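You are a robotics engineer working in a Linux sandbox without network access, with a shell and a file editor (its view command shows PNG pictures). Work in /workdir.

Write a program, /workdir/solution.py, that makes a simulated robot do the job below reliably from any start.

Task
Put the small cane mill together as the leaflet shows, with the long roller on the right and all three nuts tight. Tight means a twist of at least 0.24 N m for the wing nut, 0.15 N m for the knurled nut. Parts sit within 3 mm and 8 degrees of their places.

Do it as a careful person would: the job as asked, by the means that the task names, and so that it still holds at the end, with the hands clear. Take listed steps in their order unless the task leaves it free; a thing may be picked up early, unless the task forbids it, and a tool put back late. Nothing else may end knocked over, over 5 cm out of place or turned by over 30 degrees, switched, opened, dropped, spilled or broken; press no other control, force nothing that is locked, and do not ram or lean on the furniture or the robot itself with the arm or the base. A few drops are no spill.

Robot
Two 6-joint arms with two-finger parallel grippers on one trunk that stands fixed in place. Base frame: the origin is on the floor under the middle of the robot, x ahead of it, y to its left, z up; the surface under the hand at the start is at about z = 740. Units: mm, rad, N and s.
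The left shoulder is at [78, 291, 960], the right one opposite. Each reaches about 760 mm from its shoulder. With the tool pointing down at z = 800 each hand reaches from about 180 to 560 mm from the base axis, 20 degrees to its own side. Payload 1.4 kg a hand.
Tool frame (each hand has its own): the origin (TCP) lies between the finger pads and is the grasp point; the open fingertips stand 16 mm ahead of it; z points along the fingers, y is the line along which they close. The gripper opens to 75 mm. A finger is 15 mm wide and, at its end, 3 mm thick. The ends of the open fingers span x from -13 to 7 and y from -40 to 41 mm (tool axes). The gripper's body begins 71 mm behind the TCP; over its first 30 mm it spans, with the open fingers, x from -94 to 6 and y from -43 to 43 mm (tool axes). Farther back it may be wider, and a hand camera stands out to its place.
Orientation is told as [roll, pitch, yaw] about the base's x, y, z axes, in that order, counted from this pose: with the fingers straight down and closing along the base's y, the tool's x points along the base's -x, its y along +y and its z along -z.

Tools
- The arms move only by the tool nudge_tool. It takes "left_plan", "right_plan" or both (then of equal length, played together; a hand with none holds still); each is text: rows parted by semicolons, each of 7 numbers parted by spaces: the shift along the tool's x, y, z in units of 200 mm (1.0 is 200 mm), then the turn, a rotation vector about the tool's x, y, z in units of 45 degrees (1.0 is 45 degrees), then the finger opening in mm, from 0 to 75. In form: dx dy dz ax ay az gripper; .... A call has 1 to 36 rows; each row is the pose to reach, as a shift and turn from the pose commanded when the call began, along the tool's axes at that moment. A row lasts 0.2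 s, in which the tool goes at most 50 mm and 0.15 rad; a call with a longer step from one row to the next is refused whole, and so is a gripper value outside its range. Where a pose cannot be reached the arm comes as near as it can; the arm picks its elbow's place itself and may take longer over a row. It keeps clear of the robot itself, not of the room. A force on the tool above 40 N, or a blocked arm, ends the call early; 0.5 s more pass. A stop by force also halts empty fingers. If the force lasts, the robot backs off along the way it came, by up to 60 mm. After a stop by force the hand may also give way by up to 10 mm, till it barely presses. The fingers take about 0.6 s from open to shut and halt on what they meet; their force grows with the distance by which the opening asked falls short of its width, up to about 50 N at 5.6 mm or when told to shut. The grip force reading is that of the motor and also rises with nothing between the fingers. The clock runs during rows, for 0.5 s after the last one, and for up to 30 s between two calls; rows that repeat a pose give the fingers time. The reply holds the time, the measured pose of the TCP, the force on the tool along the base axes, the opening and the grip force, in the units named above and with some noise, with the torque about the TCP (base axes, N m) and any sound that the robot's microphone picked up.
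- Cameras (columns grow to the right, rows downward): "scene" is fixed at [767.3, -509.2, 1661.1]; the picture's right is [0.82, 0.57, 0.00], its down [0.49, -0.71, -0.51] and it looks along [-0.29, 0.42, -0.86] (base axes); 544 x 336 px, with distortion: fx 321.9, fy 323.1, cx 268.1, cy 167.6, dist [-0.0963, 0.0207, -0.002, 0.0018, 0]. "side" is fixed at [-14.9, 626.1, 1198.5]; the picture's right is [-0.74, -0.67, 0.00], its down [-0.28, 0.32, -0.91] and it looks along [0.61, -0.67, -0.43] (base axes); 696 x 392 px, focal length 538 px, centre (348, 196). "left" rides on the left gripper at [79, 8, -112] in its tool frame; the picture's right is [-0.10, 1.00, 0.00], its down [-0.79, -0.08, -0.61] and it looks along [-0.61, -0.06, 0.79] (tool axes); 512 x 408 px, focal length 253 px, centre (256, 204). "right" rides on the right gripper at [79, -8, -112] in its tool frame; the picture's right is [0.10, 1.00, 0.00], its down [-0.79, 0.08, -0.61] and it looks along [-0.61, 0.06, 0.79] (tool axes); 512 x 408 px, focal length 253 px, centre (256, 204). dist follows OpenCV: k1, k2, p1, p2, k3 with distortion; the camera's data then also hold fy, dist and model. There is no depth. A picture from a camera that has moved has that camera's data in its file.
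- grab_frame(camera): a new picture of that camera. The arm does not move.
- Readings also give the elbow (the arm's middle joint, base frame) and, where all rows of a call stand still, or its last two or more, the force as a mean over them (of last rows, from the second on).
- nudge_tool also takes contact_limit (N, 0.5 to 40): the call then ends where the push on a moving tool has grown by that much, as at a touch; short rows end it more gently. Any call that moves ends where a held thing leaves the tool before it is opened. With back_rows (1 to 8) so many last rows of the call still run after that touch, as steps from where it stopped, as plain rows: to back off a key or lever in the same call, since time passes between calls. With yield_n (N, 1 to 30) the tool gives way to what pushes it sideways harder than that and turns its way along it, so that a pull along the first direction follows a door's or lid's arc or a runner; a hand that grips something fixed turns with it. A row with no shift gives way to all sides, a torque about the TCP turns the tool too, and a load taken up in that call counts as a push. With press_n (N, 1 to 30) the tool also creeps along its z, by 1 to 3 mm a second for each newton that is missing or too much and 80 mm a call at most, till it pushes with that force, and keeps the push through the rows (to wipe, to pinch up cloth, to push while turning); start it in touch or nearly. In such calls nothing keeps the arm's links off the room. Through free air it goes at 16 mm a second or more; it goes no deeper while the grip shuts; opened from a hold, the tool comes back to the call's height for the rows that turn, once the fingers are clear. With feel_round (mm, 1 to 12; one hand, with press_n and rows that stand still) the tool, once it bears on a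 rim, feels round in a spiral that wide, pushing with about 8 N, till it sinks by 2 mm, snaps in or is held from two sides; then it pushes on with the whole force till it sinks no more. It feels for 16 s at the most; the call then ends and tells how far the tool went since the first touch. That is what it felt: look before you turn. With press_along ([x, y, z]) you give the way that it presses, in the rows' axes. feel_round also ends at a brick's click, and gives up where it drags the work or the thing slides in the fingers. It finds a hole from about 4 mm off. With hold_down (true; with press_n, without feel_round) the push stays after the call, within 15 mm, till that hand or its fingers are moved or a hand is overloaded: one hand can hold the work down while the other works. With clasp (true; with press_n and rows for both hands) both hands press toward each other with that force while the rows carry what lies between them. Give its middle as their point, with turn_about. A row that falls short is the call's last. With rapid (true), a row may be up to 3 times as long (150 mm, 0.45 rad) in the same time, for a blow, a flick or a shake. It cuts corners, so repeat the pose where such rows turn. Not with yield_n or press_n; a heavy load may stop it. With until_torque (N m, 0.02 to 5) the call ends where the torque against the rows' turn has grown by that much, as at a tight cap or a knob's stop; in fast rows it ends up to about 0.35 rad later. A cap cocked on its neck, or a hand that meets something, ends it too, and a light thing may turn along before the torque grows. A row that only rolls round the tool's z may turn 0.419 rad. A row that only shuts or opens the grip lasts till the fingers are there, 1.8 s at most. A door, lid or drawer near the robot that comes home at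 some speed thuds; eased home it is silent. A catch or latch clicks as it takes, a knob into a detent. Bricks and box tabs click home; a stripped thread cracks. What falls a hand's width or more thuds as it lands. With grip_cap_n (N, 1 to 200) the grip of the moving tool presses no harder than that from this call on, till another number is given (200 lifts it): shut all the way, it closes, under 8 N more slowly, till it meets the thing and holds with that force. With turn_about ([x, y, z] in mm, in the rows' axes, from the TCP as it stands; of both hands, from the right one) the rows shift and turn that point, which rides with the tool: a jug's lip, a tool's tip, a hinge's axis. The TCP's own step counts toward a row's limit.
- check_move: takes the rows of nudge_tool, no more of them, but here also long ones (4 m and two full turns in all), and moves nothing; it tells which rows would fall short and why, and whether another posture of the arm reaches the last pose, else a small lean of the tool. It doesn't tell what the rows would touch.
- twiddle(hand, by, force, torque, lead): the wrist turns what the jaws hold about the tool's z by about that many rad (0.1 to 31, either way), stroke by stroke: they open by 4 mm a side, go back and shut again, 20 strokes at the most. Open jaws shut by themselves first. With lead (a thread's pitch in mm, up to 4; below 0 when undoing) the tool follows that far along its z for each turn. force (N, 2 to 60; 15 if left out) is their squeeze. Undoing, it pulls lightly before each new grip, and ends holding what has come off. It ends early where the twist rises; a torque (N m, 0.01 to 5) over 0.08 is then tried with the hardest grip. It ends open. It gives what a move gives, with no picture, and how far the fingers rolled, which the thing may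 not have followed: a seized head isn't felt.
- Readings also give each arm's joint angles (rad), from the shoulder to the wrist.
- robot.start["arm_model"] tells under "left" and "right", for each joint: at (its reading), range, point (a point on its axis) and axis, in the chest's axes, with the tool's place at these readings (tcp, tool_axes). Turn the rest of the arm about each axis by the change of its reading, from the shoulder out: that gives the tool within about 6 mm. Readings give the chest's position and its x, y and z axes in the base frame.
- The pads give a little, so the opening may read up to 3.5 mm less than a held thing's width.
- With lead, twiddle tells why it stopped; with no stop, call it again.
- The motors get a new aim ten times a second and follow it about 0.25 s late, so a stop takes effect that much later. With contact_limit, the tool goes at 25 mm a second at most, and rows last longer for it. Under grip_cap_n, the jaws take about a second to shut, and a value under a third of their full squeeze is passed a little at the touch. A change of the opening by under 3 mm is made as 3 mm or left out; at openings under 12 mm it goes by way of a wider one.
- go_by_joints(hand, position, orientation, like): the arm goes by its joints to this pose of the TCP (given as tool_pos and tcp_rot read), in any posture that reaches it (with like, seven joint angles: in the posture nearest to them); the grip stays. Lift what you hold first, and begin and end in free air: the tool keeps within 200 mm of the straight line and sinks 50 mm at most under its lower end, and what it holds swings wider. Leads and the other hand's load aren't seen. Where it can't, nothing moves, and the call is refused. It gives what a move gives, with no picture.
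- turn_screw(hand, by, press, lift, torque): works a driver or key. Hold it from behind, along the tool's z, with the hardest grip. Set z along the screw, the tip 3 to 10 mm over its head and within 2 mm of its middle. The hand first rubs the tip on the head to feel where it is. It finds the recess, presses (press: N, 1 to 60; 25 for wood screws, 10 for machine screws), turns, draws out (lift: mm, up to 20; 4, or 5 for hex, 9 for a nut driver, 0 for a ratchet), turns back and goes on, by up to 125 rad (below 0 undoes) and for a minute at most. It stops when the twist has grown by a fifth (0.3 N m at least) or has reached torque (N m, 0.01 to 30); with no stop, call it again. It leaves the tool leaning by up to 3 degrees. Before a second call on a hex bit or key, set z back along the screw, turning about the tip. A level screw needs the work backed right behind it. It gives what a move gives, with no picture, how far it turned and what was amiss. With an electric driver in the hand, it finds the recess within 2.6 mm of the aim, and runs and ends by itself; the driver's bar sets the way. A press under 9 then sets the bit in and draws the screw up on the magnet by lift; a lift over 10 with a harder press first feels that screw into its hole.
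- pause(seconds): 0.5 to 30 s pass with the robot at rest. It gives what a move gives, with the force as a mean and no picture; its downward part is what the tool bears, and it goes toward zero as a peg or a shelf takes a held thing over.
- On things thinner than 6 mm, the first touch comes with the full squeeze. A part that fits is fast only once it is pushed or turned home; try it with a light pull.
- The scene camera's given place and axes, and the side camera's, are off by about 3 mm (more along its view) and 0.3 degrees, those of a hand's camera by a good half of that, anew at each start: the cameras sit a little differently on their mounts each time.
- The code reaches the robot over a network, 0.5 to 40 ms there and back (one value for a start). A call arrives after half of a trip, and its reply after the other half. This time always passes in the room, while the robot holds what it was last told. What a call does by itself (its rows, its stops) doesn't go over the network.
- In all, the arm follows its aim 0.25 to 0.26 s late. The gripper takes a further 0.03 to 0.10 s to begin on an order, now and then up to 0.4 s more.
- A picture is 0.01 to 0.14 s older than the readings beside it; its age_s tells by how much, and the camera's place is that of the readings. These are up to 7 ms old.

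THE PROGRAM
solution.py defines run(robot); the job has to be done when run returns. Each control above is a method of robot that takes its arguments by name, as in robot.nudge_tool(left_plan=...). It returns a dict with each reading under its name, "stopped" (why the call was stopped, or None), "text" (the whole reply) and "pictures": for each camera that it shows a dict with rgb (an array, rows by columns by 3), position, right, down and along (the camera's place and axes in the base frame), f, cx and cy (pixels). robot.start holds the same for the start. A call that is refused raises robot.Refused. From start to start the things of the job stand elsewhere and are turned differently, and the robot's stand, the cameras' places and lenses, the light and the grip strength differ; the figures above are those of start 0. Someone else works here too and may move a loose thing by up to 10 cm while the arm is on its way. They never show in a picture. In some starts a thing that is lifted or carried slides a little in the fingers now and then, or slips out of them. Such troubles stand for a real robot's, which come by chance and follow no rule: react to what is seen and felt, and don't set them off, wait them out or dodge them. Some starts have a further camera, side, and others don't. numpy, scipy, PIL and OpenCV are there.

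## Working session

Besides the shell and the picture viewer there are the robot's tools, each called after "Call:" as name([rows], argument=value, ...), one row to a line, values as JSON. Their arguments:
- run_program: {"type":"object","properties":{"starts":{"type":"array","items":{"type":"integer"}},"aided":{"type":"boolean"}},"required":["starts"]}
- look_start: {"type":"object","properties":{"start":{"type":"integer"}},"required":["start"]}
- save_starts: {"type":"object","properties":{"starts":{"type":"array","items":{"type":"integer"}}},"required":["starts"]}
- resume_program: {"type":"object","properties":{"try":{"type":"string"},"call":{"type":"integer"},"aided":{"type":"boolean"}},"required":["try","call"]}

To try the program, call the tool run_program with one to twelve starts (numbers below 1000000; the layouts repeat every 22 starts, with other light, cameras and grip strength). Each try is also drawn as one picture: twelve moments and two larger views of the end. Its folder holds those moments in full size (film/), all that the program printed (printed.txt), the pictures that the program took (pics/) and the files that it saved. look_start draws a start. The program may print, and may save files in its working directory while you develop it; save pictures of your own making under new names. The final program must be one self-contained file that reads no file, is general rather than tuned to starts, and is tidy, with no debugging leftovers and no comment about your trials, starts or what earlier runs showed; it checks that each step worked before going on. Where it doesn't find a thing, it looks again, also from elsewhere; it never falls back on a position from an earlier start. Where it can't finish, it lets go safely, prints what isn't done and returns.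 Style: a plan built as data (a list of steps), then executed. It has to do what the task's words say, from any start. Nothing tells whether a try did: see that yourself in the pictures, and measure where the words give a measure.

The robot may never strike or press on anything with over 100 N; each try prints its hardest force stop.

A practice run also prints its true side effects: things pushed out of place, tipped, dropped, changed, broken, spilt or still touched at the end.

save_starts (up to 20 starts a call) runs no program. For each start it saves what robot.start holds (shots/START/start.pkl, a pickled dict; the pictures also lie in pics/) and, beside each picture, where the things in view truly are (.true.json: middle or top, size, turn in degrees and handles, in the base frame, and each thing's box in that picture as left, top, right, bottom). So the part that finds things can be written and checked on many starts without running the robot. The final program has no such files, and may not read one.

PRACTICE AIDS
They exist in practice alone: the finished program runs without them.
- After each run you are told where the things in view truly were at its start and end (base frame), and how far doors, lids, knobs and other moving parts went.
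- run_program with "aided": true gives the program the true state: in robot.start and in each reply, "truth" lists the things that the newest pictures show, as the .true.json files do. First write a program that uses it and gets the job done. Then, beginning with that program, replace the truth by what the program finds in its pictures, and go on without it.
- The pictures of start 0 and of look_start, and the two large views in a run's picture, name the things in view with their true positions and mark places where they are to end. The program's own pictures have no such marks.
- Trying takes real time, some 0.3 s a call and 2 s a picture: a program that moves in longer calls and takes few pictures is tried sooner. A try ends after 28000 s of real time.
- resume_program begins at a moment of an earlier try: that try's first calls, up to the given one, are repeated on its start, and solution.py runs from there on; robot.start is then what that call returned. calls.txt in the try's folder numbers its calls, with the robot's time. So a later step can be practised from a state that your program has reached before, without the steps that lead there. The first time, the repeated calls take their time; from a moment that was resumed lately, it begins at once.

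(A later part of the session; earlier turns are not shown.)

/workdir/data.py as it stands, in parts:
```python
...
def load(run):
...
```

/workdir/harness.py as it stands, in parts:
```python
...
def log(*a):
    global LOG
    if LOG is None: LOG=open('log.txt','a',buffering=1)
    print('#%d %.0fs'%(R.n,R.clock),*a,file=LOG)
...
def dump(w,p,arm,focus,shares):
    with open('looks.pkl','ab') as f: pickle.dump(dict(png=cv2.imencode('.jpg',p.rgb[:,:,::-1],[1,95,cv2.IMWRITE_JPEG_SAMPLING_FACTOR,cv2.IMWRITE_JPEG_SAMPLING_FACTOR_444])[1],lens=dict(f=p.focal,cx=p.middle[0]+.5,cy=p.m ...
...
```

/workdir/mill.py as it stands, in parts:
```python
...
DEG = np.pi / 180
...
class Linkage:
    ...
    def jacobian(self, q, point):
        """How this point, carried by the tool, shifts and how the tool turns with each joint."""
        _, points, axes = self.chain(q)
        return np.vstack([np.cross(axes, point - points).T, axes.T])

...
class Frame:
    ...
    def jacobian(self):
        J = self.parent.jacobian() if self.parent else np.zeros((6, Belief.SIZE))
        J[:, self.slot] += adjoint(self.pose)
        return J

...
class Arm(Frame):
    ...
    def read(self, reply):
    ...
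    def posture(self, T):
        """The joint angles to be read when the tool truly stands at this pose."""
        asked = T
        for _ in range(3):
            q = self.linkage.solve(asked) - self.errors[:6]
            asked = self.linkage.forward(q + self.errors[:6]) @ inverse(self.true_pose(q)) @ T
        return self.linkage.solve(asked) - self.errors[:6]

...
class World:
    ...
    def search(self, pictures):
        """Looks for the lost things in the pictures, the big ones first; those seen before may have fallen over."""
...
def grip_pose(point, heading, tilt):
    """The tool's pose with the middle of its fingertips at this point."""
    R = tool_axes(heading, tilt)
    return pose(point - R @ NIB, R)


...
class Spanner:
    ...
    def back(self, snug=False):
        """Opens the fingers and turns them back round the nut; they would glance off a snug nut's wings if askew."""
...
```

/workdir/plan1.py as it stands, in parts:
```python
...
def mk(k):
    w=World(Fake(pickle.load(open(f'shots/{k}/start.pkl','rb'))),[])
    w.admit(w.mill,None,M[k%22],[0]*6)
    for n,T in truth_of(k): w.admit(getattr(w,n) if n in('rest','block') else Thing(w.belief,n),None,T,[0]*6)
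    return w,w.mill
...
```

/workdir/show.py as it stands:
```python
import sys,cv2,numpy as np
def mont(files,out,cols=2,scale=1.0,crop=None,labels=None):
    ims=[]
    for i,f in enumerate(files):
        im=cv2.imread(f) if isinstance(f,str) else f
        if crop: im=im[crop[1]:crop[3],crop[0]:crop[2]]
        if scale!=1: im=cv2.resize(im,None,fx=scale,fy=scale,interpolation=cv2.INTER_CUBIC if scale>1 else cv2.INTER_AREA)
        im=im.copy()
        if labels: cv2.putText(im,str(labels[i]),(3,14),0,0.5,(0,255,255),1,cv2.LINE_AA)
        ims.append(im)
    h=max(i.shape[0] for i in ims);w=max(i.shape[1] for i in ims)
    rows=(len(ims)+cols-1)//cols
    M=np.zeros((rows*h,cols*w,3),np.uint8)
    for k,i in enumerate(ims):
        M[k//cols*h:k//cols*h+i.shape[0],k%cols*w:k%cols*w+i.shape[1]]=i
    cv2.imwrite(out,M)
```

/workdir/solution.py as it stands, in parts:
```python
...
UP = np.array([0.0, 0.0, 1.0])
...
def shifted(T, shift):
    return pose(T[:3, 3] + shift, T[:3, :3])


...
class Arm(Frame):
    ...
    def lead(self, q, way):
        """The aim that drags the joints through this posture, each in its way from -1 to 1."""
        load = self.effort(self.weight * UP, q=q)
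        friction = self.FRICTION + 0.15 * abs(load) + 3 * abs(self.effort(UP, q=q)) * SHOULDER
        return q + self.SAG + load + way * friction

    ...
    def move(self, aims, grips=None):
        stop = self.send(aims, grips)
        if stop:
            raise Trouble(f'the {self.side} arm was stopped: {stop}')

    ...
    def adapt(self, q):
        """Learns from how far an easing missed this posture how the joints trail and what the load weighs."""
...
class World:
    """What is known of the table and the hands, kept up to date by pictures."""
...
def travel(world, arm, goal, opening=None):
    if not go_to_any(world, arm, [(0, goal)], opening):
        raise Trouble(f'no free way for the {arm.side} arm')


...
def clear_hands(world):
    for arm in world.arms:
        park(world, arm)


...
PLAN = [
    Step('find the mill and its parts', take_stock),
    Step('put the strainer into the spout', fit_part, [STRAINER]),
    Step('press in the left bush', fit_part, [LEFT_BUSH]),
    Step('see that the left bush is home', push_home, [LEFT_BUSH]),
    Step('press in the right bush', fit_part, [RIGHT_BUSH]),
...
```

View /workdir/v/s93.png

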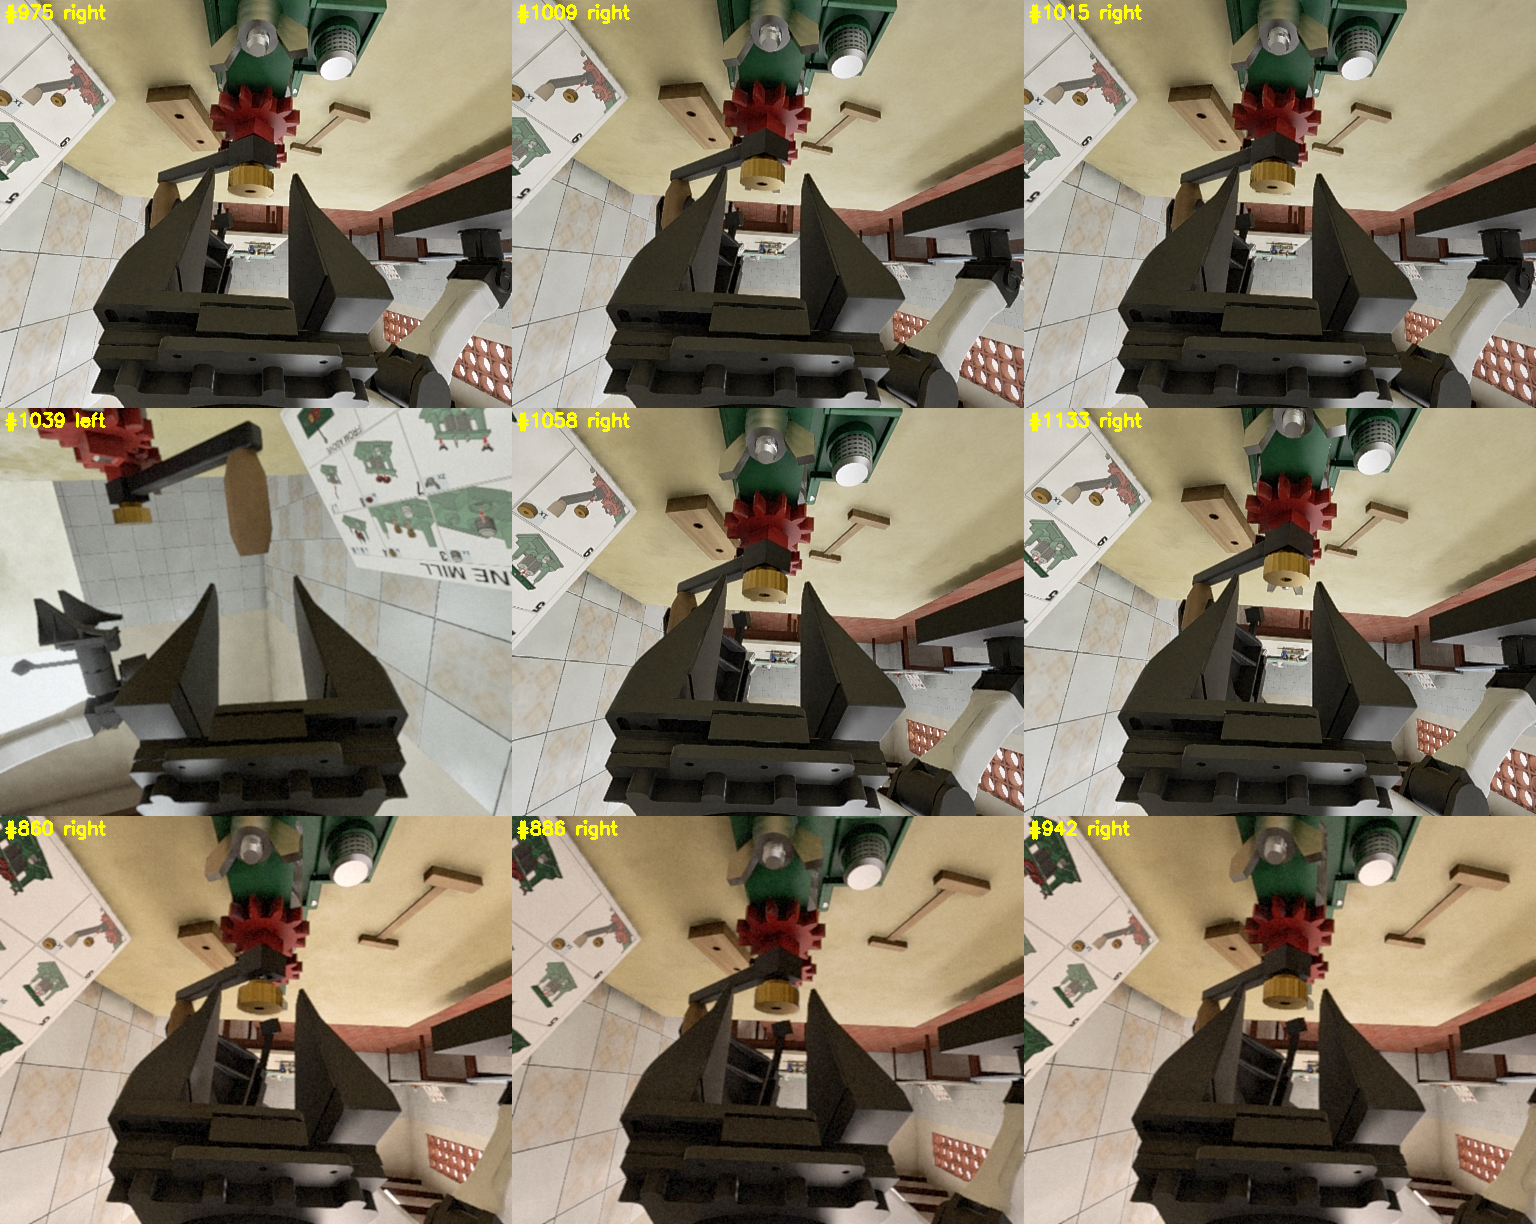

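```bash
cd /workdir && cat full.py; grep -n "'ease'" -A6 harness.py | cut -c1-260; grep -n "RUN_UP =" mill.py; grep -n "    def lead(" -A16 mill.py; python3 - <<'E'
import glob,re,numpy as np
for f in sorted(glob.glob('runs/0[5-7]*/log.txt')):
    on=False; M=[]
    for l in open(f):
        if '=====' in l: on='tighten the knurled' in l
        m=on and re.search(r'ease r miss \[([^]]*)\]',l)
        if m: M.append(np.array(m.group(1).split(),float))
    if len(M)>5: M=np.array(M); n=np.linalg.norm(M,axis=1); print(f[5:-8],len(M),(n>3).sum(),n.max().round(1),M.std(0).round(1))
E
```

```text
import sys; sys.path.insert(0,'/workdir')
from harness import *
def run(robot): go(robot)
88:@wrap_(Arm,'ease')
89-def _(f,a,goal):
90-    f(a,goal); d=difference(pose(goal[:3,3]),pose(a.position,a.pose[:3,:3]@goal[:3,:3].T))
91:    log('ease',a.side[0],'miss',d[:3].round(1),(d[3:]/DEG).round(1),'trail',(a.trail*1e3).round(0),'w %.1f'%a.weight,'q3 %.2f'%a.q[2])
92-for name in ('dip','press','lift','set_grip','glide'):
93-    @wrap_(Arm,name)
94-    def _(f,a,*x,name=name,**k):
95-        z=a.position; r=f(a,*x,**k); log(name,a.side[0],'' if name=='glide' else '%.1f'%x[0],'moved',(a.position-z).round(1),'F',a.force,'open',a.opening); return r
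96-@wrap_(Arm,'drag')
97-def _(f,a,*x,**k):
813:    RUN_UP = np.array([0.016, -0.036, -0.033, 0.06, 0.042, 0.037])
943:    def lead(self, q, way):
944-        """The aim that drags the joints through this posture, each in its way from -1 to 1."""
945-        load = self.effort(self.weight * UP, q=q)
946-        friction = self.FRICTION + 0.15 * abs(load) + 3 * abs(self.effort(UP, q=q)) * SHOULDER
947-        return q + self.SAG + load + way * friction
948-
949-    def leads(self, postures, push=0):
950-        """The aims that take the joints from the first posture through the others, pushing down with this force."""
951-        ways = np.clip(np.diff(postures, axis=0) / 0.001, -1, 1)
952-        return [self.lead(q, way) + self.effort(-push * UP, q=q) for q, way in zip(postures[1:], ways)]
953-
954-    def move(self, aims, grips=None):
955-        stop = self.send(aims, grips)
956-        if stop:
957-            raise Trouble(f'the {self.side} arm was stopped: {stop}')
958-
959-    def follow(self, postures, grips=None):
051_start10 24 2 5.0 [0.8 0.5 1.8]
051_start12 26 4 4.0 [1.1 0.9 1.8]
051_start13 21 2 4.0 [0.6 0.5 1.5]
053_start14 32 10 7.8 [1.5 0.7 2.8]
053_start15 26 6 6.5 [1.1 0.7 2.5]
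053_start17 28 4 5.8 [0.7 0.5 2. ]
062_start40 35 16 9.3 [1.4 1.  3.5]
062_start41 25 4 3.7 [0.9 0.7 1.8]
062_start42 20 0 2.9 [0.7 0.4 1.3]
062_start43 27 4 6.2 [1.  0.5 2.1]
065_start42 23 2 3.8 [0.9 0.5 1.8]
066_start44 218 96 13.9 [1.4 0.8 3.6]
066_start45 32 5 4.0 [1.2 0.9 1.7]
066_start46 26 3 6.0 [0.8 0.5 1.9]
066_start47 26 2 4.1 [0.8 0.6 1.6]
066_start48 81 34 8.9 [1.6 0.9 3.1]
068_start44 30 8 6.8 [0.9 0.6 2.5]
070_start50 20 0 2.7 [0.9 0.7 1.2]
070_start53 29 9 9.3 [1.7 0.9 2.8]
074_start62 23 3 4.9 [1.  0.5 1.6]
078_start69 29 9 7.0 [1.3 0.7 2.8]
```

```bash
cd /workdir && for r in 070_start53 078_start69; do awk '/=====/{on=/tighten the knurled/} on && /ease r/' runs/$r/log.txt | cut -c1-130 | sed -n 1,18p; echo; done; grep -n "FRICTION =\|SAG =\|SHOULDER =\|FLEX =" mill.py; python3 - <<'E'
from plan1 import *
w,m=mk(0); a=w.right
for name,p,hs,t in (('knurled',(535,-74,912),(30,50,60,70,80,85),32),('wingR',(535,-135,878),(30,60,80),32),('gear',(627,-189,754),(0,30,60,80),40)):
  for h in hs:
    T=grip_pose(np.array(p,float),h*DEG,t*DEG); q=a.posture(T); J=a.linkage.jacobian(q,T[:3,3]); back=a.RUN_UP.copy(); back[4]*=-np.sign(J[:2,4]@J[:2,0])
    print(name,h,q,'run-up',(J[:3]@back).round(1),'z per joint',(J[2]*back).round(1))
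E
```

```text
#959 1809s ease r miss [2.7 0.8 2.5] [ 0.4 -0.6 -0.1] trail [ -4.  -2.   6. -11.  -2.  -5.] w 0.0 q3 0.80
#961 1812s ease r miss [ 1.7 -0.3  1.1] [-0.1 -0.5  0.3] trail [ -4.  -3.  10. -12.  -3.  -3.] w 0.0 q3 0.80
#967 1827s ease r miss [-0.2  1.1 -0.2] [0.2 0.  0.2] trail [ -4.  -4.  10. -12.  -2.  -2.] w 0.0 q3 0.80
#972 1842s ease r miss [ 0.  -0.7 -0.9] [-0.1 -0.  -0.1] trail [ -4.  -3.   8. -10.  -2.  -2.] w 0.0 q3 0.81
#977 1859s ease r miss [-1.8 -0.2 -1.5] [ 0.   0.2 -0.1] trail [-4. -1.  4. -8. -2. -2.] w 0.0 q3 0.82
#982 1875s ease r miss [ 0.6 -0.3  1. ] [ 0.3 -0.3 -0. ] trail [-4.  1.  1. -6. -1. -2.] w 0.0 q3 0.81
#987 1890s ease r miss [-1.3 -1.8 -0.1] [-0.1  0.  -0.1] trail [-3.  2. -2. -4. -1. -2.] w 0.0 q3 0.82
#993 1905s ease r miss [ 0.  -1.8 -3.6] [-0.1  0.5  0. ] trail [-2. -0. -1. -6. -0. -1.] w 0.0 q3 0.81
#994 1908s ease r miss [-0.4 -0.7 -2.4] [-0.2  0.2 -0.2] trail [-2.  0. -3. -5. -1. -2.] w 0.0 q3 0.82
#999 1924s ease r miss [-0.5  0.8 -2.9] [-0.1  0.4  0.1] trail [-3. -2. -2. -5. -1. -2.] w 0.0 q3 0.81
#1000 1927s ease r miss [ 1.3  0.4 -0.9] [ 0.   0.1 -0.1] trail [-3. -4.  1. -6. -1. -2.] w 0.0 q3 0.80
#1005 1942s ease r miss [ 0.5 -0.7  3.4] [-0.  -0.4  0. ] trail [-2. -3.  2. -7. -1. -2.] w 0.0 q3 0.81
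#1006 1946s ease r miss [3.8 0.6 8.5] [ 0.4 -1.2 -0.2] trail [-2. -2.  5. -7. -1. -2.] w 0.0 q3 0.80
#1007 1948s ease r miss [-4.  -0.5 -1.8] [-0.4  0.6 -0.1] trail [-3. -0.  2. -7. -2. -3.] w 0.0 q3 0.84
#1008 1951s ease r miss [-0.1 -0.1  0.1] [ 0.   0.2 -0. ] trail [-2. -1.  3. -8. -1. -3.] w 0.0 q3 0.81
#1013 1967s ease r miss [ 0.6 -0.9 -2.1] [ 0.   0.1 -0.1] trail [-2. -2.  2. -7. -1. -3.] w 0.0 q3 0.82
#1018 1982s ease r miss [-2.4 -0.6 -2.1] [-0.2  0.6  0.1] trail [-2. -2.  1. -8. -1. -2.] w 0.0 q3 0.82
#1020 1985s ease r miss [-1.4  0.8  1.2] [-0.1 -0.   0.3] trail [ -3.  -1.   1. -10.  -2.  -1.] w 0.0 q3 0.82

#948 1702s ease r miss [ 1.   0.8 -0. ] [ 0.1 -0.4  0.3] trail [ -3.  -3.   4. -14.  -2.   2.] w 0.0 q3 0.76
#950 1706s ease r miss [ 0.   0.  -6.9] [ 0.   0.5 -0.1] trail [-3. -5. -1. -9. -1.  2.] w 0.0 q3 0.82
#952 1709s ease r miss [ 0.3 -0.3  5.5] [ 0.4 -0.7 -0. ] trail [-3. -1. -4. -7. -1.  2.] w 0.0 q3 0.84
#954 1712s ease r miss [-0.1  0.5  0.1] [ 0. -0.  0.] trail [-3. -1. -5. -7. -1.  2.] w 0.0 q3 0.83
#960 1727s ease r miss [ 0.1 -1.   2.4] [-0.1 -0.1 -0.2] trail [-3. -0. -3. -9. -2.  1.] w 0.0 q3 0.82
#965 1743s ease r miss [-0.6  1.6  1.9] [-0.  -0.1  0. ] trail [ -4.  -0.  -1. -10.  -2.   0.] w 0.0 q3 0.83
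#970 1758s ease r miss [ 0.3  0.8 -1.6] [-0.1  0.2  0. ] trail [ -4.  -3.   2. -12.  -3.   0.] w 0.0 q3 0.82
#975 1774s ease r miss [-0.5  0.4  1.7] [ 0.1 -0.3  0.1] trail [ -4.  -0.  -0. -10.  -2.   0.] w 0.0 q3 0.84
#980 1788s ease r miss [0.6 0.2 0.5] [-0.1  0.1 -0. ] trail [ -4.  -2.   3. -12.  -3.   0.] w 0.0 q3 0.82
#986 1804s ease r miss [-0.7  0.9  1.5] [ 0.1 -0.1  0. ] trail [ -5.  -1.   2. -12.  -3.  -0.] w 0.0 q3 0.83
#991 1820s ease r miss [ 2.  -0.3  1. ] [-0.  -0.3 -0.2] trail [ -4.  -2.   5. -13.  -3.  -0.] w 0.0 q3 0.82
#996 1834s ease r miss [-0.  -0.2  1. ] [ 0.1 -0.2 -0.1] trail [ -4.  -0.   3. -11.  -3.  -1.] w 0.0 q3 0.84
#1001 1850s ease r miss [3.1 1.5 3.3] [ 0.2 -1.  -0.1] trail [-5.  1.  3. -8. -4. -1.] w 0.0 q3 0.83
#1002 1852s ease r miss [-3.3 -0.5 -6.1] [-0.4  1.3  0.2] trail [ -5.  -2.   3. -11.  -4.  -1.] w 0.0 q3 0.83
#1003 1855s ease r miss [ 0.8  0.5 -3.1] [-0.1  0.1  0.1] trail [ -5.  -4.   4. -11.  -4.  -0.] w 0.0 q3 0.82
#1008 1871s ease r miss [0.4 1.  1.9] [ 0.1 -0.3 -0.1] trail [-5. -3.  4. -9. -4. -1.] w 0.0 q3 0.83
#1014 1887s ease r miss [1.1 0.7 1.4] [ 0.2 -0.3  0.1] trail [ -5.  -3.   6. -10.  -3.  -0.] w 0.0 q3 0.83
#1019 1903s ease r miss [-2.3 -1.1 -4.2] [-0.3  0.9  0.1] trail [ -5.  -5.   5. -12.  -3.   0.] w 0.0 q3 0.84

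24:SHOULDER = np.eye(6)[1]
809:    FRICTION = np.array([0.007, 0.013, 0.016, 0.017, 0.017, 0.014])
810:    SAG = np.array([0, -0.004, -0.003, 0, 0, 0])
811:    FLEX = 1 / 12
knurled 30 [ 0.43  0.64  1.24  0.7   1.52 -0.08] run-up [-5.3  0.8 23.7] z per joint [ 0.  18.  11.3 -5.4 -0.2 -0. ]
knurled 50 [ 0.39  0.68  1.17  0.78  1.32 -0.42] run-up [-6.   0.6 23.2] z per joint [ 0.  18.  11.  -4.9 -0.9 -0. ]
knurled 60 [ 0.38  0.72  1.09  0.87  1.23 -0.59] run-up [-6.5  0.3 23.2] z per joint [ 0.  18.  10.7 -4.3 -1.2 -0. ]
knurled 70 [ 0.36  0.79  0.98  0.99  1.16 -0.78] run-up [-7.2 -0.1 23.2] z per joint [ 0.  18.  10.3 -3.7 -1.5 -0. ]
knurled 80 [ 0.35  0.87  0.81  1.15  1.09 -0.97] run-up [-8.  -0.5 23.2] z per joint [ 0.  18.   9.8 -2.8 -1.8  0. ]
knurled 85 [ 0.34  0.93  0.7   1.26  1.07 -1.07] run-up [-8.6 -0.8 23.2] z per joint [ 0.  18.   9.5 -2.4 -1.9  0. ]
wingR 30 [ 0.31  0.57  1.49  0.53  1.46 -0.18] run-up [-2.6  1.8 22.4] z per joint [ 0.  17.1 11.  -5.3 -0.4  0. ]
wingR 60 [ 0.25  0.66  1.32  0.74  1.18 -0.71] run-up [-3.9  1.2 22.2] z per joint [ 0.  17.1 10.4 -3.9 -1.4 -0. ]
wingR 80 [ 0.23  0.79  1.09  1.02  1.06 -1.11] run-up [-5.4  0.5 22.6] z per joint [ 0.  17.2  9.5 -2.3 -1.9 -0. ]
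gear 0 [0.23 0.96 1.41 0.09 1.71 0.17] run-up [ 4.8  4.9 24.2] z per joint [ 0.  19.8 11.  -7.1  0.5 -0. ]
gear 30 [ 0.14  0.97  1.37  0.14  1.33 -0.3 ] run-up [ 4.5  4.4 23. ] z per joint [ 0.  19.7 10.9 -6.8 -0.9  0. ]
gear 60 [ 0.08  1.12  1.03  0.55  1.01 -0.84] run-up [ 2.2  3.5 23.3] z per joint [ 0.  19.8 10.3 -4.4 -2.3 -0. ]
gear 80 [ 0.05  1.5   0.24  1.21  0.89 -1.28] run-up [-2.1  2.7 24.1] z per joint [ 0.  19.8  9.5 -2.1 -2.9 -0.1]
```

```bash
cd /workdir && cat > probe14.py <<'E'
import sys; sys.path.insert(0,'/workdir')
from dev import *
def ease(self,goal,up,wait,down):
    q = self.posture(goal)
    q = q + self.FLEX * (self.lead(q, 0) - q)
    back = self.RUN_UP.copy()
    J = self.linkage.jacobian(q, goal[:3, 3])[:2]
    back[4] *= -np.sign(J[:, 4] @ J[:, 0])
    way = -np.sign(back)
    start = [self.lead(each, np.sign(q + back - self.q)) for each in np.linspace(self.q, q + back, up+1)[1:]]
    final = [self.lead(q + share * back, way) + self.trail for share in np.linspace(1, 0, down)]
    self.move(start + start[-1:]*wait + final + final[-1:] * 3 + [self.lead(q, 0)])
    self.adapt(q)
    return self.position-goal[:3,3]
V=[(2,1,5),(2,3,5),(4,1,5),(4,3,5),(3,2,5)]
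def run(robot):
    w=World(robot,[]); find_all=PLAN[0].action; find_all(w); clear_hands(w); a=w.right; R={}
    for name,p,h,t in (('far',(535,-74,925),80,32),('mid',(535,-74,925),45,35),('near',(400,-250,880),10,30)):
        T=grip_pose(np.array(p,float),h*DEG,t*DEG); travel(w,a,shifted(T,10*UP),44)
        for _ in range(3): a.ease(T)
        for rep in range(2):
            for v in V: R.setdefault((name,v),[]).extend(ease(a,T,*v) for _ in range(8 if name=='far' else 5))
    pickle.dump(R,open('R.pkl','wb')); clear_hands(w)
E
cp probe14.py solution.py
```

```text
(no output)
```

Call:
run_program(starts=[93,95,90,44], aided=true)

```text
start 93: the program crashed; ended at 2 s after 2 calls; force stops 0; side effects: none; picture: runs/083_start93/film.png
truly, at the start (base frame, mm): brass bush middle [507.0, 160.0, 750.0], turned -77.0 degrees; short roller middle [625.0, 173.0, 799.0], turned -77.0 degrees; mill gear middle [643.0, -114.0, 749.0], turned -77.0 degrees; brass bush middle [553.0, 117.0, 750.0], turned -103.0 degrees; long roller middle [642.0, 103.0, 811.0], turned -77.0 degrees; mill gear middle [552.0, -383.0, 749.0], turned -97.0 degrees; bridge plate middle [425.0, 149.0, 757.0], turned -107.0 degrees; mill crank middle [632.0, -243.0, 770.0], turned -75.0 degrees; drain strainer middle [528.0, 283.0, 755.0], turned -72.0 degrees; wing nut middle [386.0, -231.0, 750.0], turned -25.0 degrees; wing nut middle [460.0, -226.0, 750.0], turned -16.0 degrees; knurled nut middle [386.0, -313.0, 747.0], turned -102.0 degrees; bridge rest middle [425.0, 149.0, 746.0], turned -107.0 degrees; drilled block middle [634.0, 138.0, 751.0], turned -77.0 degrees
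truly, at the end (base frame, mm): brass bush middle [507.0, 160.0, 750.0], turned -77.0 degrees; short roller middle [625.0, 173.0, 799.0], turned -77.0 degrees; mill gear middle [643.0, -114.0, 749.0], turned -77.0 degrees; brass bush middle [553.0, 117.0, 750.0], turned -103.0 degrees; long roller middle [642.0, 103.0, 811.0], turned -77.0 degrees; mill gear middle [552.0, -383.0, 749.0], turned -97.0 degrees; bridge plate middle [425.0, 149.0, 757.0], turned -107.0 degrees; mill crank middle [632.0, -243.0, 770.0], turned -75.0 degrees; drain strainer middle [528.0, 283.0, 755.0], turned -72.0 degrees; wing nut middle [386.0, -231.0, 750.0], turned -25.0 degrees; wing nut middle [460.0, -226.0, 750.0], turned -16.0 degrees; knurled nut middle [386.0, -313.0, 747.0], turned -102.0 degrees; bridge rest middle [425.0, 149.0, 746.0], turned -107.0 degrees
Traceback (most recent call last):
  File "solution.py", line 17, in run
    w=World(robot,[]); find_all=PLAN[0].action; find_all(w); clear_hands(w); a=w.right; R={}
                                                ~~~~~~~~^^^
  File "/workdir/mill.py", line 2408, in take_stock
    raise Trouble('the mill is nowhere to be seen')
mill.Trouble: the mill is nowhere to be seen

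start 95: the program crashed; ended at 2 s after 2 calls; force stops 0; side effects: none; picture: runs/083_start95/film.png
truly, at the start (base frame, mm): brass bush middle [544.0, 131.0, 750.0], turned -57.0 degrees; short roller middle [629.0, 204.0, 799.0], turned -75.0 degrees; mill gear middle [641.0, -182.0, 749.0], turned -60.0 degrees; brass bush middle [479.0, 209.0, 750.0], turned -91.0 degrees; long roller middle [647.0, 135.0, 811.0], turned -75.0 degrees; mill gear middle [639.0, -360.0, 749.0], turned -75.0 degrees; bridge plate middle [370.0, 81.0, 757.0], turned -106.0 degrees; mill crank middle [412.0, -293.0, 770.0], turned -92.0 degrees; drain strainer middle [484.0, 157.0, 755.0], turned -107.0 degrees; wing nut middle [344.0, -105.0, 750.0], turned -52.0 degrees; wing nut middle [416.0, -184.0, 750.0], turned -2.0 degrees; knurled nut middle [572.0, -264.0, 747.0], turned -68.0 degrees; bridge rest middle [370.0, 81.0, 746.0], turned -106.0 degrees; drilled block middle [638.0, 169.0, 751.0], turned -75.0 degrees
truly, at the end (base frame, mm): brass bush middle [544.0, 131.0, 750.0], turned -57.0 degrees; short roller middle [629.0, 204.0, 799.0], turned -75.0 degrees; mill gear middle [641.0, -182.0, 749.0], turned -60.0 degrees; brass bush middle [479.0, 209.0, 750.0], turned -91.0 degrees; long roller middle [647.0, 135.0, 811.0], turned -75.0 degrees; mill gear middle [639.0, -360.0, 749.0], turned -75.0 degrees; bridge plate middle [370.0, 81.0, 757.0], turned -106.0 degrees; mill crank middle [412.0, -293.0, 770.0], turned -92.0 degrees; drain strainer middle [484.0, 157.0, 755.0], turned -107.0 degrees; wing nut middle [344.0, -105.0, 750.0], turned -52.0 degrees; wing nut middle [416.0, -184.0, 750.0], turned -2.0 degrees; knurled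 nut middle [572.0, -264.0, 747.0], turned -68.0 degrees; bridge rest middle [370.0, 81.0, 746.0], turned -106.0 degrees
Traceback (most recent call last):
  File "solution.py", line 17, in run
    w=World(robot,[]); find_all=PLAN[0].action; find_all(w); clear_hands(w); a=w.right; R={}
                                                ~~~~~~~~^^^
  File "/workdir/mill.py", line 2408, in take_stock
    raise Trouble('the mill is nowhere to be seen')
mill.Trouble: the mill is nowhere to be seen

start 90: the program crashed; ended at 2 s after 2 calls; force stops 0; side effects: none; picture: runs/083_start90/film.png
truly, at the start (base frame, mm): brass bush middle [446.0, 17.0, 750.0], turned -67.0 degrees; short roller middle [642.0, 193.0, 799.0], turned -87.0 degrees; mill gear middle [627.0, -189.0, 749.0], turned -100.0 degrees; brass bush middle [547.0, 159.0, 750.0], turned -82.0 degrees; long roller middle [646.0, 121.0, 811.0], turned -87.0 degrees; mill gear middle [615.0, -278.0, 749.0], turned -91.0 degrees; bridge plate middle [471.0, 197.0, 757.0], turned -97.0 degrees; mill crank middle [533.0, -265.0, 770.0], turned -85.0 degrees; drain strainer middle [560.0, 289.0, 755.0], turned -106.0 degrees; wing nut middle [445.0, -175.0, 750.0], turned -55.0 degrees; wing nut middle [394.0, -233.0, 750.0], turned 7.0 degrees; knurled nut middle [567.0, -366.0, 747.0], turned -97.0 degrees; bridge rest middle [471.0, 197.0, 746.0], turned -97.0 degrees
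truly, at the end (base frame, mm): brass bush middle [446.0, 17.0, 750.0], turned -67.0 degrees; short roller middle [642.0, 193.0, 799.0], turned -87.0 degrees; mill gear middle [627.0, -189.0, 749.0], turned -100.0 degrees; brass bush middle [547.0, 159.0, 750.0], turned -82.0 degrees; long roller middle [646.0, 121.0, 811.0], turned -87.0 degrees; mill gear middle [615.0, -278.0, 749.0], turned -91.0 degrees; bridge plate middle [471.0, 197.0, 757.0], turned -97.0 degrees; mill crank middle [533.0, -265.0, 770.0], turned -85.0 degrees; drain strainer middle [560.0, 289.0, 755.0], turned -106.0 degrees; wing nut middle [445.0, -175.0, 750.0], turned -55.0 degrees; wing nut middle [394.0, -233.0, 750.0], turned 7.0 degrees; knurled nut middle [567.0, -366.0, 747.0], turned -97.0 degrees; bridge rest middle [471.0, 197.0, 746.0], turned -97.0 degrees
Traceback (most recent call last):
  File "solution.py", line 17, in run
    w=World(robot,[]); find_all=PLAN[0].action; find_all(w); clear_hands(w); a=w.right; R={}
                                                ~~~~~~~~^^^
  File "/workdir/mill.py", line 2408, in take_stock
    raise Trouble('the mill is nowhere to be seen')
mill.Trouble: the mill is nowhere to be seen

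start 44: the program crashed; ended at 2 s after 2 calls; force stops 0; side effects: none; picture: runs/083_start44/film.png
truly, at the start (base frame, mm): brass bush middle [416.0, 31.0, 750.0], turned -126.0 degrees; short roller middle [654.0, 249.0, 799.0], turned -104.0 degrees; mill gear middle [620.0, -220.0, 749.0], turned -90.0 degrees; brass bush middle [558.0, 138.0, 750.0], turned -115.0 degrees; long roller middle [637.0, 179.0, 811.0], turned -104.0 degrees; mill gear middle [619.0, -304.0, 749.0], turned -97.0 degrees; bridge plate middle [439.0, 191.0, 757.0], turned -51.0 degrees; mill crank middle [553.0, -306.0, 770.0], turned -95.0 degrees; drain strainer middle [549.0, 247.0, 755.0], turned -99.0 degrees; wing nut middle [401.0, -101.0, 750.0], turned -23.0 degrees; wing nut middle [412.0, -284.0, 750.0], turned 30.0 degrees; knurled nut middle [344.0, -231.0, 747.0], turned -108.0 degrees; bridge rest middle [439.0, 191.0, 746.0], turned -51.0 degrees
truly, at the end (base frame, mm): brass bush middle [416.0, 31.0, 750.0], turned -126.0 degrees; short roller middle [654.0, 249.0, 799.0], turned -104.0 degrees; mill gear middle [620.0, -220.0, 749.0], turned -90.0 degrees; brass bush middle [558.0, 138.0, 750.0], turned -115.0 degrees; long roller middle [637.0, 179.0, 811.0], turned -104.0 degrees; mill gear middle [619.0, -304.0, 749.0], turned -97.0 degrees; bridge plate middle [439.0, 191.0, 757.0], turned -51.0 degrees; mill crank middle [553.0, -306.0, 770.0], turned -95.0 degrees; drain strainer middle [549.0, 247.0, 755.0], turned -99.0 degrees; wing nut middle [401.0, -101.0, 750.0], turned -23.0 degrees; wing nut middle [412.0, -284.0, 750.0], turned 30.0 degrees; knurled nut middle [344.0, -231.0, 747.0], turned -108.0 degrees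; bridge rest middle [439.0, 191.0, 746.0], turned -51.0 degrees
Traceback (most recent call last):
  File "solution.py", line 17, in run
    w=World(robot,[]); find_all=PLAN[0].action; find_all(w); clear_hands(w); a=w.right; R={}
                                                ~~~~~~~~^^^
  File "/workdir/mill.py", line 2408, in take_stock
    raise Trouble('the mill is nowhere to be seen')
mill.Trouble: the mill is nowhere to be seen
```

```bash
cd /workdir && cp old/mill082.py solution.py && cat > ez.py <<'E'
import glob,pickle,sys,numpy as np
np.set_printoptions(precision=1,suppress=True)
Rs=[pickle.load(open(f,'rb')) for f in sorted(glob.glob(f'runs/{sys.argv[1]}_*/R.pkl'))]
for k in Rs[0]:
    A=np.vstack([R[k] for R in Rs]); print(k,'rms',np.sqrt((A**2).mean(0)),'mean',A.mean(0),'z rms per start',np.array([np.sqrt((np.array(R[k])[:,2]**2).mean()) for R in Rs]),'>3mm',(np.linalg.norm(A,axis=1)>3).sum(),'/',len(A))
E
python3 ez.py 083
```

```text
Traceback (most recent call last):
  File "/workdir/ez.py", line 4, in <module>
    for k in Rs[0]:
             ~~^^^
IndexError: list index out of range
```

```bash
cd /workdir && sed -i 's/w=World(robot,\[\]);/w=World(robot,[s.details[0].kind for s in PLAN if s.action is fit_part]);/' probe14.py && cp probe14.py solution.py
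```

```text
(no output)
```

Call:
run_program(starts=[93,95,44], aided=true)

```text
start 93: the program ran to its end; ended at 680 s after 224 calls; force stops 0; side effects: none; picture: runs/084_start93/film.png
truly, at the start (base frame, mm): brass bush middle [507.0, 160.0, 750.0], turned -77.0 degrees; short roller middle [625.0, 173.0, 799.0], turned -77.0 degrees; mill gear middle [643.0, -114.0, 749.0], turned -77.0 degrees; brass bush middle [553.0, 117.0, 750.0], turned -103.0 degrees; long roller middle [642.0, 103.0, 811.0], turned -77.0 degrees; mill gear middle [552.0, -383.0, 749.0], turned -97.0 degrees; bridge plate middle [425.0, 149.0, 757.0], turned -107.0 degrees; mill crank middle [632.0, -243.0, 770.0], turned -75.0 degrees; drain strainer middle [528.0, 283.0, 755.0], turned -72.0 degrees; wing nut middle [386.0, -231.0, 750.0], turned -25.0 degrees; wing nut middle [460.0, -226.0, 750.0], turned -16.0 degrees; knurled nut middle [386.0, -313.0, 747.0], turned -102.0 degrees; bridge rest middle [425.0, 149.0, 746.0], turned -107.0 degrees; drilled block middle [634.0, 138.0, 751.0], turned -77.0 degrees
truly, at the end (base frame, mm): brass bush middle [507.0, 160.0, 750.0], turned -77.0 degrees; short roller middle [625.0, 173.0, 799.0], turned -77.0 degrees; mill gear middle [643.0, -114.0, 749.0], turned -77.0 degrees; brass bush middle [553.0, 117.0, 750.0], turned -103.0 degrees; long roller middle [642.0, 103.0, 811.0], turned -77.0 degrees; mill gear middle [552.0, -383.0, 749.0], turned -97.0 degrees; bridge plate middle [425.0, 149.0, 757.0], turned -107.0 degrees; mill crank middle [632.0, -243.0, 770.0], turned -75.0 degrees; drain strainer middle [528.0, 283.0, 755.0], turned -72.0 degrees; wing nut middle [386.0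, -231.0, 750.0], turned -25.0 degrees; wing nut middle [460.0, -226.0, 750.0], turned -16.0 degrees; knurled nut middle [386.0, -313.0, 747.0], turned -102.0 degrees; bridge rest middle [425.0, 149.0, 746.0], turned -107.0 degrees

start 95: the program ran to its end; ended at 684 s after 224 calls; force stops 0; side effects: none; picture: runs/084_start95/film.png
truly, at the start (base frame, mm): brass bush middle [544.0, 131.0, 750.0], turned -57.0 degrees; short roller middle [629.0, 204.0, 799.0], turned -75.0 degrees; mill gear middle [641.0, -182.0, 749.0], turned -60.0 degrees; brass bush middle [479.0, 209.0, 750.0], turned -91.0 degrees; long roller middle [647.0, 135.0, 811.0], turned -75.0 degrees; mill gear middle [639.0, -360.0, 749.0], turned -75.0 degrees; bridge plate middle [370.0, 81.0, 757.0], turned -106.0 degrees; mill crank middle [412.0, -293.0, 770.0], turned -92.0 degrees; drain strainer middle [484.0, 157.0, 755.0], turned -107.0 degrees; wing nut middle [344.0, -105.0, 750.0], turned -52.0 degrees; wing nut middle [416.0, -184.0, 750.0], turned -2.0 degrees; knurled nut middle [572.0, -264.0, 747.0], turned -68.0 degrees; bridge rest middle [370.0, 81.0, 746.0], turned -106.0 degrees; drilled block middle [638.0, 169.0, 751.0], turned -75.0 degrees
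truly, at the end (base frame, mm): brass bush middle [544.0, 131.0, 750.0], turned -57.0 degrees; short roller middle [629.0, 204.0, 799.0], turned -75.0 degrees; mill gear middle [641.0, -182.0, 749.0], turned -60.0 degrees; brass bush middle [479.0, 209.0, 750.0], turned -91.0 degrees; long roller middle [647.0, 135.0, 811.0], turned -75.0 degrees; mill gear middle [639.0, -360.0, 749.0], turned -75.0 degrees; bridge plate middle [370.0, 81.0, 757.0], turned -106.0 degrees; mill crank middle [412.0, -293.0, 770.0], turned -92.0 degrees; drain strainer middle [484.0, 157.0, 755.0], turned -107.0 degrees; wing nut middle [344.0, -105.0, 750.0], turned -52.0 degrees; wing nut middle [416.0, -184.0, 750.0], turned -2.0 degrees; knurled nut middle [572.0, -264.0, 747.0], turned -68.0 degrees; bridge rest middle [370.0, 81.0, 746.0], turned -106.0 degrees

start 44: the program ran to its end; ended at 680 s after 224 calls; force stops 0; side effects: none; picture: runs/084_start44/film.png
truly, at the start (base frame, mm): brass bush middle [416.0, 31.0, 750.0], turned -126.0 degrees; short roller middle [654.0, 249.0, 799.0], turned -104.0 degrees; mill gear middle [620.0, -220.0, 749.0], turned -90.0 degrees; brass bush middle [558.0, 138.0, 750.0], turned -115.0 degrees; long roller middle [637.0, 179.0, 811.0], turned -104.0 degrees; mill gear middle [619.0, -304.0, 749.0], turned -97.0 degrees; bridge plate middle [439.0, 191.0, 757.0], turned -51.0 degrees; mill crank middle [553.0, -306.0, 770.0], turned -95.0 degrees; drain strainer middle [549.0, 247.0, 755.0], turned -99.0 degrees; wing nut middle [401.0, -101.0, 750.0], turned -23.0 degrees; wing nut middle [412.0, -284.0, 750.0], turned 30.0 degrees; knurled nut middle [344.0, -231.0, 747.0], turned -108.0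 degrees; bridge rest middle [439.0, 191.0, 746.0], turned -51.0 degrees
truly, at the end (base frame, mm): brass bush middle [416.0, 31.0, 750.0], turned -126.0 degrees; short roller middle [654.0, 249.0, 799.0], turned -104.0 degrees; mill gear middle [620.0, -220.0, 749.0], turned -90.0 degrees; brass bush middle [558.0, 138.0, 750.0], turned -115.0 degrees; long roller middle [637.0, 179.0, 811.0], turned -104.0 degrees; mill gear middle [619.0, -304.0, 749.0], turned -97.0 degrees; bridge plate middle [439.0, 191.0, 757.0], turned -51.0 degrees; mill crank middle [553.0, -306.0, 770.0], turned -95.0 degrees; drain strainer middle [549.0, 247.0, 755.0], turned -99.0 degrees; wing nut middle [401.0, -101.0, 750.0], turned -23.0 degrees; wing nut middle [412.0, -284.0, 750.0], turned 30.0 degrees; knurled nut middle [344.0, -231.0, 747.0], turned -108.0 degrees; bridge rest middle [439.0, 191.0, 746.0], turned -51.0 degrees
```

```bash
cd /workdir && cp old/mill082.py solution.py && python3 ez.py 084
```

```text
('far', (2, 1, 5)) rms [1.2 0.8 2.9] mean [-0.1 -0.  -0.1] z rms per start [1.3 4.  2.9] >3mm 19 / 48
('far', (2, 3, 5)) rms [1.1 0.8 2.7] mean [ 0.   0.1 -0.1] z rms per start [1.7 3.3 2.8] >3mm 12 / 48
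('far', (4, 1, 5)) rms [1.3 1.  2.5] mean [ 0.  -0.   0.1] z rms per start [1.6 3.3 2.2] >3mm 13 / 48
('far', (4, 3, 5)) rms [1.1 0.8 2.9] mean [-0.1  0.  -0.4] z rms per start [2.2 3.1 3.3] >3mm 15 / 48
('far', (3, 2, 5)) rms [1.1 0.8 2.6] mean [-0.   0.2  0.3] z rms per start [2.7 2.7 2.4] >3mm 18 / 48
('mid', (2, 1, 5)) rms [0.6 0.7 1.2] mean [-0.1 -0.1 -0.1] z rms per start [1.1 1.  1.5] >3mm 1 / 30
('mid', (2, 3, 5)) rms [0.9 0.7 1. ] mean [-0.   0.1 -0. ] z rms per start [1.3 1.  0.6] >3mm 0 / 30
('mid', (4, 1, 5)) rms [0.8 0.7 1.1] mean [ 0.  -0.   0.2] z rms per start [1.  0.8 1.4] >3mm 1 / 30
('mid', (4, 3, 5)) rms [0.7 0.8 1.5] mean [-0.1 -0.  -0.5] z rms per start [1.7 1.5 1.2] >3mm 2 / 30
('mid', (3, 2, 5)) rms [0.8 0.7 1.4] mean [0.1 0.1 0.2] z rms per start [1.4 1.4 1.3] >3mm 1 / 30
('near', (2, 1, 5)) rms [0.7 0.5 0.9] mean [ 0.1  0.1 -0. ] z rms per start [1.2 0.6 0.7] >3mm 0 / 30
('near', (2, 3, 5)) rms [0.7 0.5 0.8] mean [-0.1 -0.1  0. ] z rms per start [1.2 0.3 0.6] >3mm 0 / 30
('near', (4, 1, 5)) rms [0.5 0.6 0.6] mean [ 0.2 -0.  -0.1] z rms per start [0.8 0.6 0.5] >3mm 0 / 30
('near', (4, 3, 5)) rms [0.7 0.5 0.8] mean [-0.1  0.   0.1] z rms per start [0.7 0.7 1. ] >3mm 0 / 30
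('near', (3, 2, 5)) rms [0.7 0.4 0.6] mean [0.1 0.  0.1] z rms per start [0.5 0.4 0.8] >3mm 0 / 30
```

```bash
cd /workdir && python3 - <<'E'
import glob,pickle,numpy as np,re
np.set_printoptions(precision=1,suppress=True,linewidth=200)
for f in sorted(glob.glob('runs/084_*/R.pkl')):
    R=pickle.load(open(f,'rb')); z=np.concatenate([np.array(R[k])[8*r:8*r+8,2] for r in (0,1) for k in R if k[0]=='far'])
    print(f[5:-6],z[:40].round(0).astype(int),'autocorr',[round(np.corrcoef(z[:-k],z[k:])[0,1],2) for k in (1,2,3,4)])
B={}
for f in glob.glob('runs/0[5-8]*/log.txt'):
    for m in re.finditer(r'ease . miss \[([^]]*)\].*w (\S+) q3 (\S+)',open(f).read()):
        if float(m.group(2))<1: B.setdefault(min(1.5,round(float(m.group(3)),1)),[]).append(np.array(m.group(1).split(),float))
for k in sorted(B): A=np.array(B[k]); print(k,len(A),np.sqrt((A**2).mean(0)),'%.2f'%(np.linalg.norm(A,axis=1)>3).mean())
E
grep -n "^def strain" -A14 mill.py; grep -n "    def plan(" -A22 mill.py;  grep -n "    def send(" -A22 mill.py
```

```text
084_start44 [-3  1  2 -1  1 -1  1  1 -2 -5  1 -1  3  1  2  1 -2  1  1 -2  0  1 -1 -2 -3  1  2  3 -4  0  2  1 -1  2 -6 -6  4  3  1  1] autocorr [np.float64(0.05), np.float64(-0.21), np.float64(-0.12), np.float64(-0.06)]
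084_start93 [ 4 -4 -9  3 -2 -5 -4  2  2  1  4  0 -2 -3 -5  7  1  4  5 -1  3 -3 -2 -4 -1 -5  0 -1 -5  2  5 -4  2  5 -1  0  4  1 -3  0] autocorr [np.float64(0.13), np.float64(-0.11), np.float64(0.05), np.float64(-0.16)]
084_start95 [-4  4 -2 -1  0  0  1  1  1 -3  1  4 -2 -1 -4  0 -5  4  0  0  2 -1  1  1  4 -1 -2 -1  1  0  1 -4  0 -6  5 -1  1 -3 -3  1] autocorr [np.float64(-0.26), np.float64(-0.02), np.float64(-0.08), np.float64(0.04)]
0.7 8 [2.1 1.  5.1] 0.50
0.8 722 [1.3 0.8 3. ] 0.30
0.9 559 [0.9 0.8 2. ] 0.16
1.0 88 [0.9 1.  1.6] 0.11
1.1 634 [1.  0.8 2.2] 0.21
1.2 713 [0.9 0.9 1.7] 0.10
1.3 325 [1.3 1.  1.9] 0.14
1.4 143 [1.4 1.  1.9] 0.15
1.5 823 [1.7 1.  1.5] 0.15
392:def strainer_shape():
393-    s = Shape().paint('steel').lathe([(0, 13), (1.5, 14.5)]).rod(14.5, 1.5, 27).band(14.5, 6)
394-    return s.lathe([(27, 14.5), (30, 11.5)])
395-
396-
397-def roller_shape(square_top):
398-    s = Shape(1.5).paint('steel').rod(5.5, 0, 14).rod(21.8, 14, 69.3).rounded().rod(5.5, 69.3, 83.4)
399-    return s.box(both(4.1), both(4.1), 83.4, square_top)
400-
401-
402-def plate_shape():
403-    s = Shape(1.5).paint('green').box(both(100), both(16), 0, 10)
404-    for k in both(1):
405-        s.hole(6.3, 10, (24 * k, 0)).hole(4.45, 10, (85.1 * k, 0))
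406-    return s
--
1379:def strain(arm, T):
1380-    """How awkward this tool pose is for the arm; infinite if it is out of reach or meets the robot's body."""
1381-    q = arm.linkage.solve(shifted(T, -arm.errors[6:9])) - arm.errors[:6]
1382-    ends = np.minimum(q - Linkage.LOW, Linkage.HIGH - q)
1383-    if arm.linkage.room(q) < 0.08 or (apply(T, [(92, 0, -128), (-100, 0, -150)])[:, 0] < [190, 245]).any():
1384-        return np.inf
1385-    return (max(0, 1.15 - q[2]) / 0.25) ** 2 + ((np.maximum(0.25 - ends, 0) / 0.15) ** 2).sum() + 0.3 * (q[4] - QUARTER) ** 2
1386-
1387-
1388-def hand_parts(arm, opening):
1389-    return [(part.shape, pose((0, side * opening, 0))) for part, side in zip(arm.parts, (-0.5, 0.5, 0, 0))]
1390-
1391-
1392-class Room:
1393-    """Tells how far a hand, and what it holds, stays from everything else."""
901:    def plan(self, rows):
902-        """Rows of joint aims and openings, as the robot wants them told."""
903-        turn, lines = np.zeros(3), []
904-        for aim, grip in rows:
905-            shift, spin = self.way_to(aim).reshape(2, 3)
906-            turn = spin - 2 * np.pi * unit(spin) * (np.linalg.norm(spin - turn) > np.pi)
907-            lines.append(' '.join(f'{value:.6f}' for value in (*shift / 200, *turn / (np.pi / 4), np.clip(grip, 0, 75))))
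908-        return {self.side + '_plan': ';'.join(lines)}
909-
910-    def way_to(self, aim):
911-        return difference(self.linkage.forward(self.aim), self.linkage.forward(aim))
912-
913-    def send(self, aims, grips=None, **options):
914-        """Plays the joint aims as rows, with one opening for all or one for each; tells why it was stopped."""
915-        rows, last = [], self.aim
916-        for aim, grip in zip(Linkage.within(aims), np.broadcast_to(self.grip if grips is None else grips, len(aims))):
917-            step = difference(self.linkage.forward(last), self.linkage.forward(aim))
918-            count = int(max(np.linalg.norm(step[:3]) / 42, np.linalg.norm(step[3:]) / 0.14)) + 1
919-            rows.extend((row, grip) for row in np.linspace(last, aim, count + 1)[1:])
920-            last = aim
921-        while rows:
922-            batch = list(itertools.takewhile(lambda row: np.linalg.norm(self.way_to(row[0])[3:]) < 2.8, rows[:36]))
923-            reply, rows = self.robot.nudge_tool(**self.plan(batch), **options), rows[len(batch):]
913:    def send(self, aims, grips=None, **options):
914-        """Plays the joint aims as rows, with one opening for all or one for each; tells why it was stopped."""
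915-        rows, last = [], self.aim
916-        for aim, grip in zip(Linkage.within(aims), np.broadcast_to(self.grip if grips is None else grips, len(aims))):
917-            step = difference(self.linkage.forward(last), self.linkage.forward(aim))
918-            count = int(max(np.linalg.norm(step[:3]) / 42, np.linalg.norm(step[3:]) / 0.14)) + 1
919-            rows.extend((row, grip) for row in np.linspace(last, aim, count + 1)[1:])
920-            last = aim
921-        while rows:
922-            batch = list(itertools.takewhile(lambda row: np.linalg.norm(self.way_to(row[0])[3:]) < 2.8, rows[:36]))
923-            reply, rows = self.robot.nudge_tool(**self.plan(batch), **options), rows[len(batch):]
924-            self.aim, self.grip = batch[-1]
925-            self.read(reply)
926-            self.partner.read(reply)
927-            if reply['stopped'] or any('out of reach' in key for key in reply):
928-                far_short = abs(self.aim - self.q).max() > 0.08
929-                self.jump(self.q)
930-                self.partner.jump(self.partner.aim)
931-                if reply['stopped'] or far_short:
932-                    return reply['stopped'] or 'out of reach'
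933-        return None
934-
935-    def jump(self, q):
```

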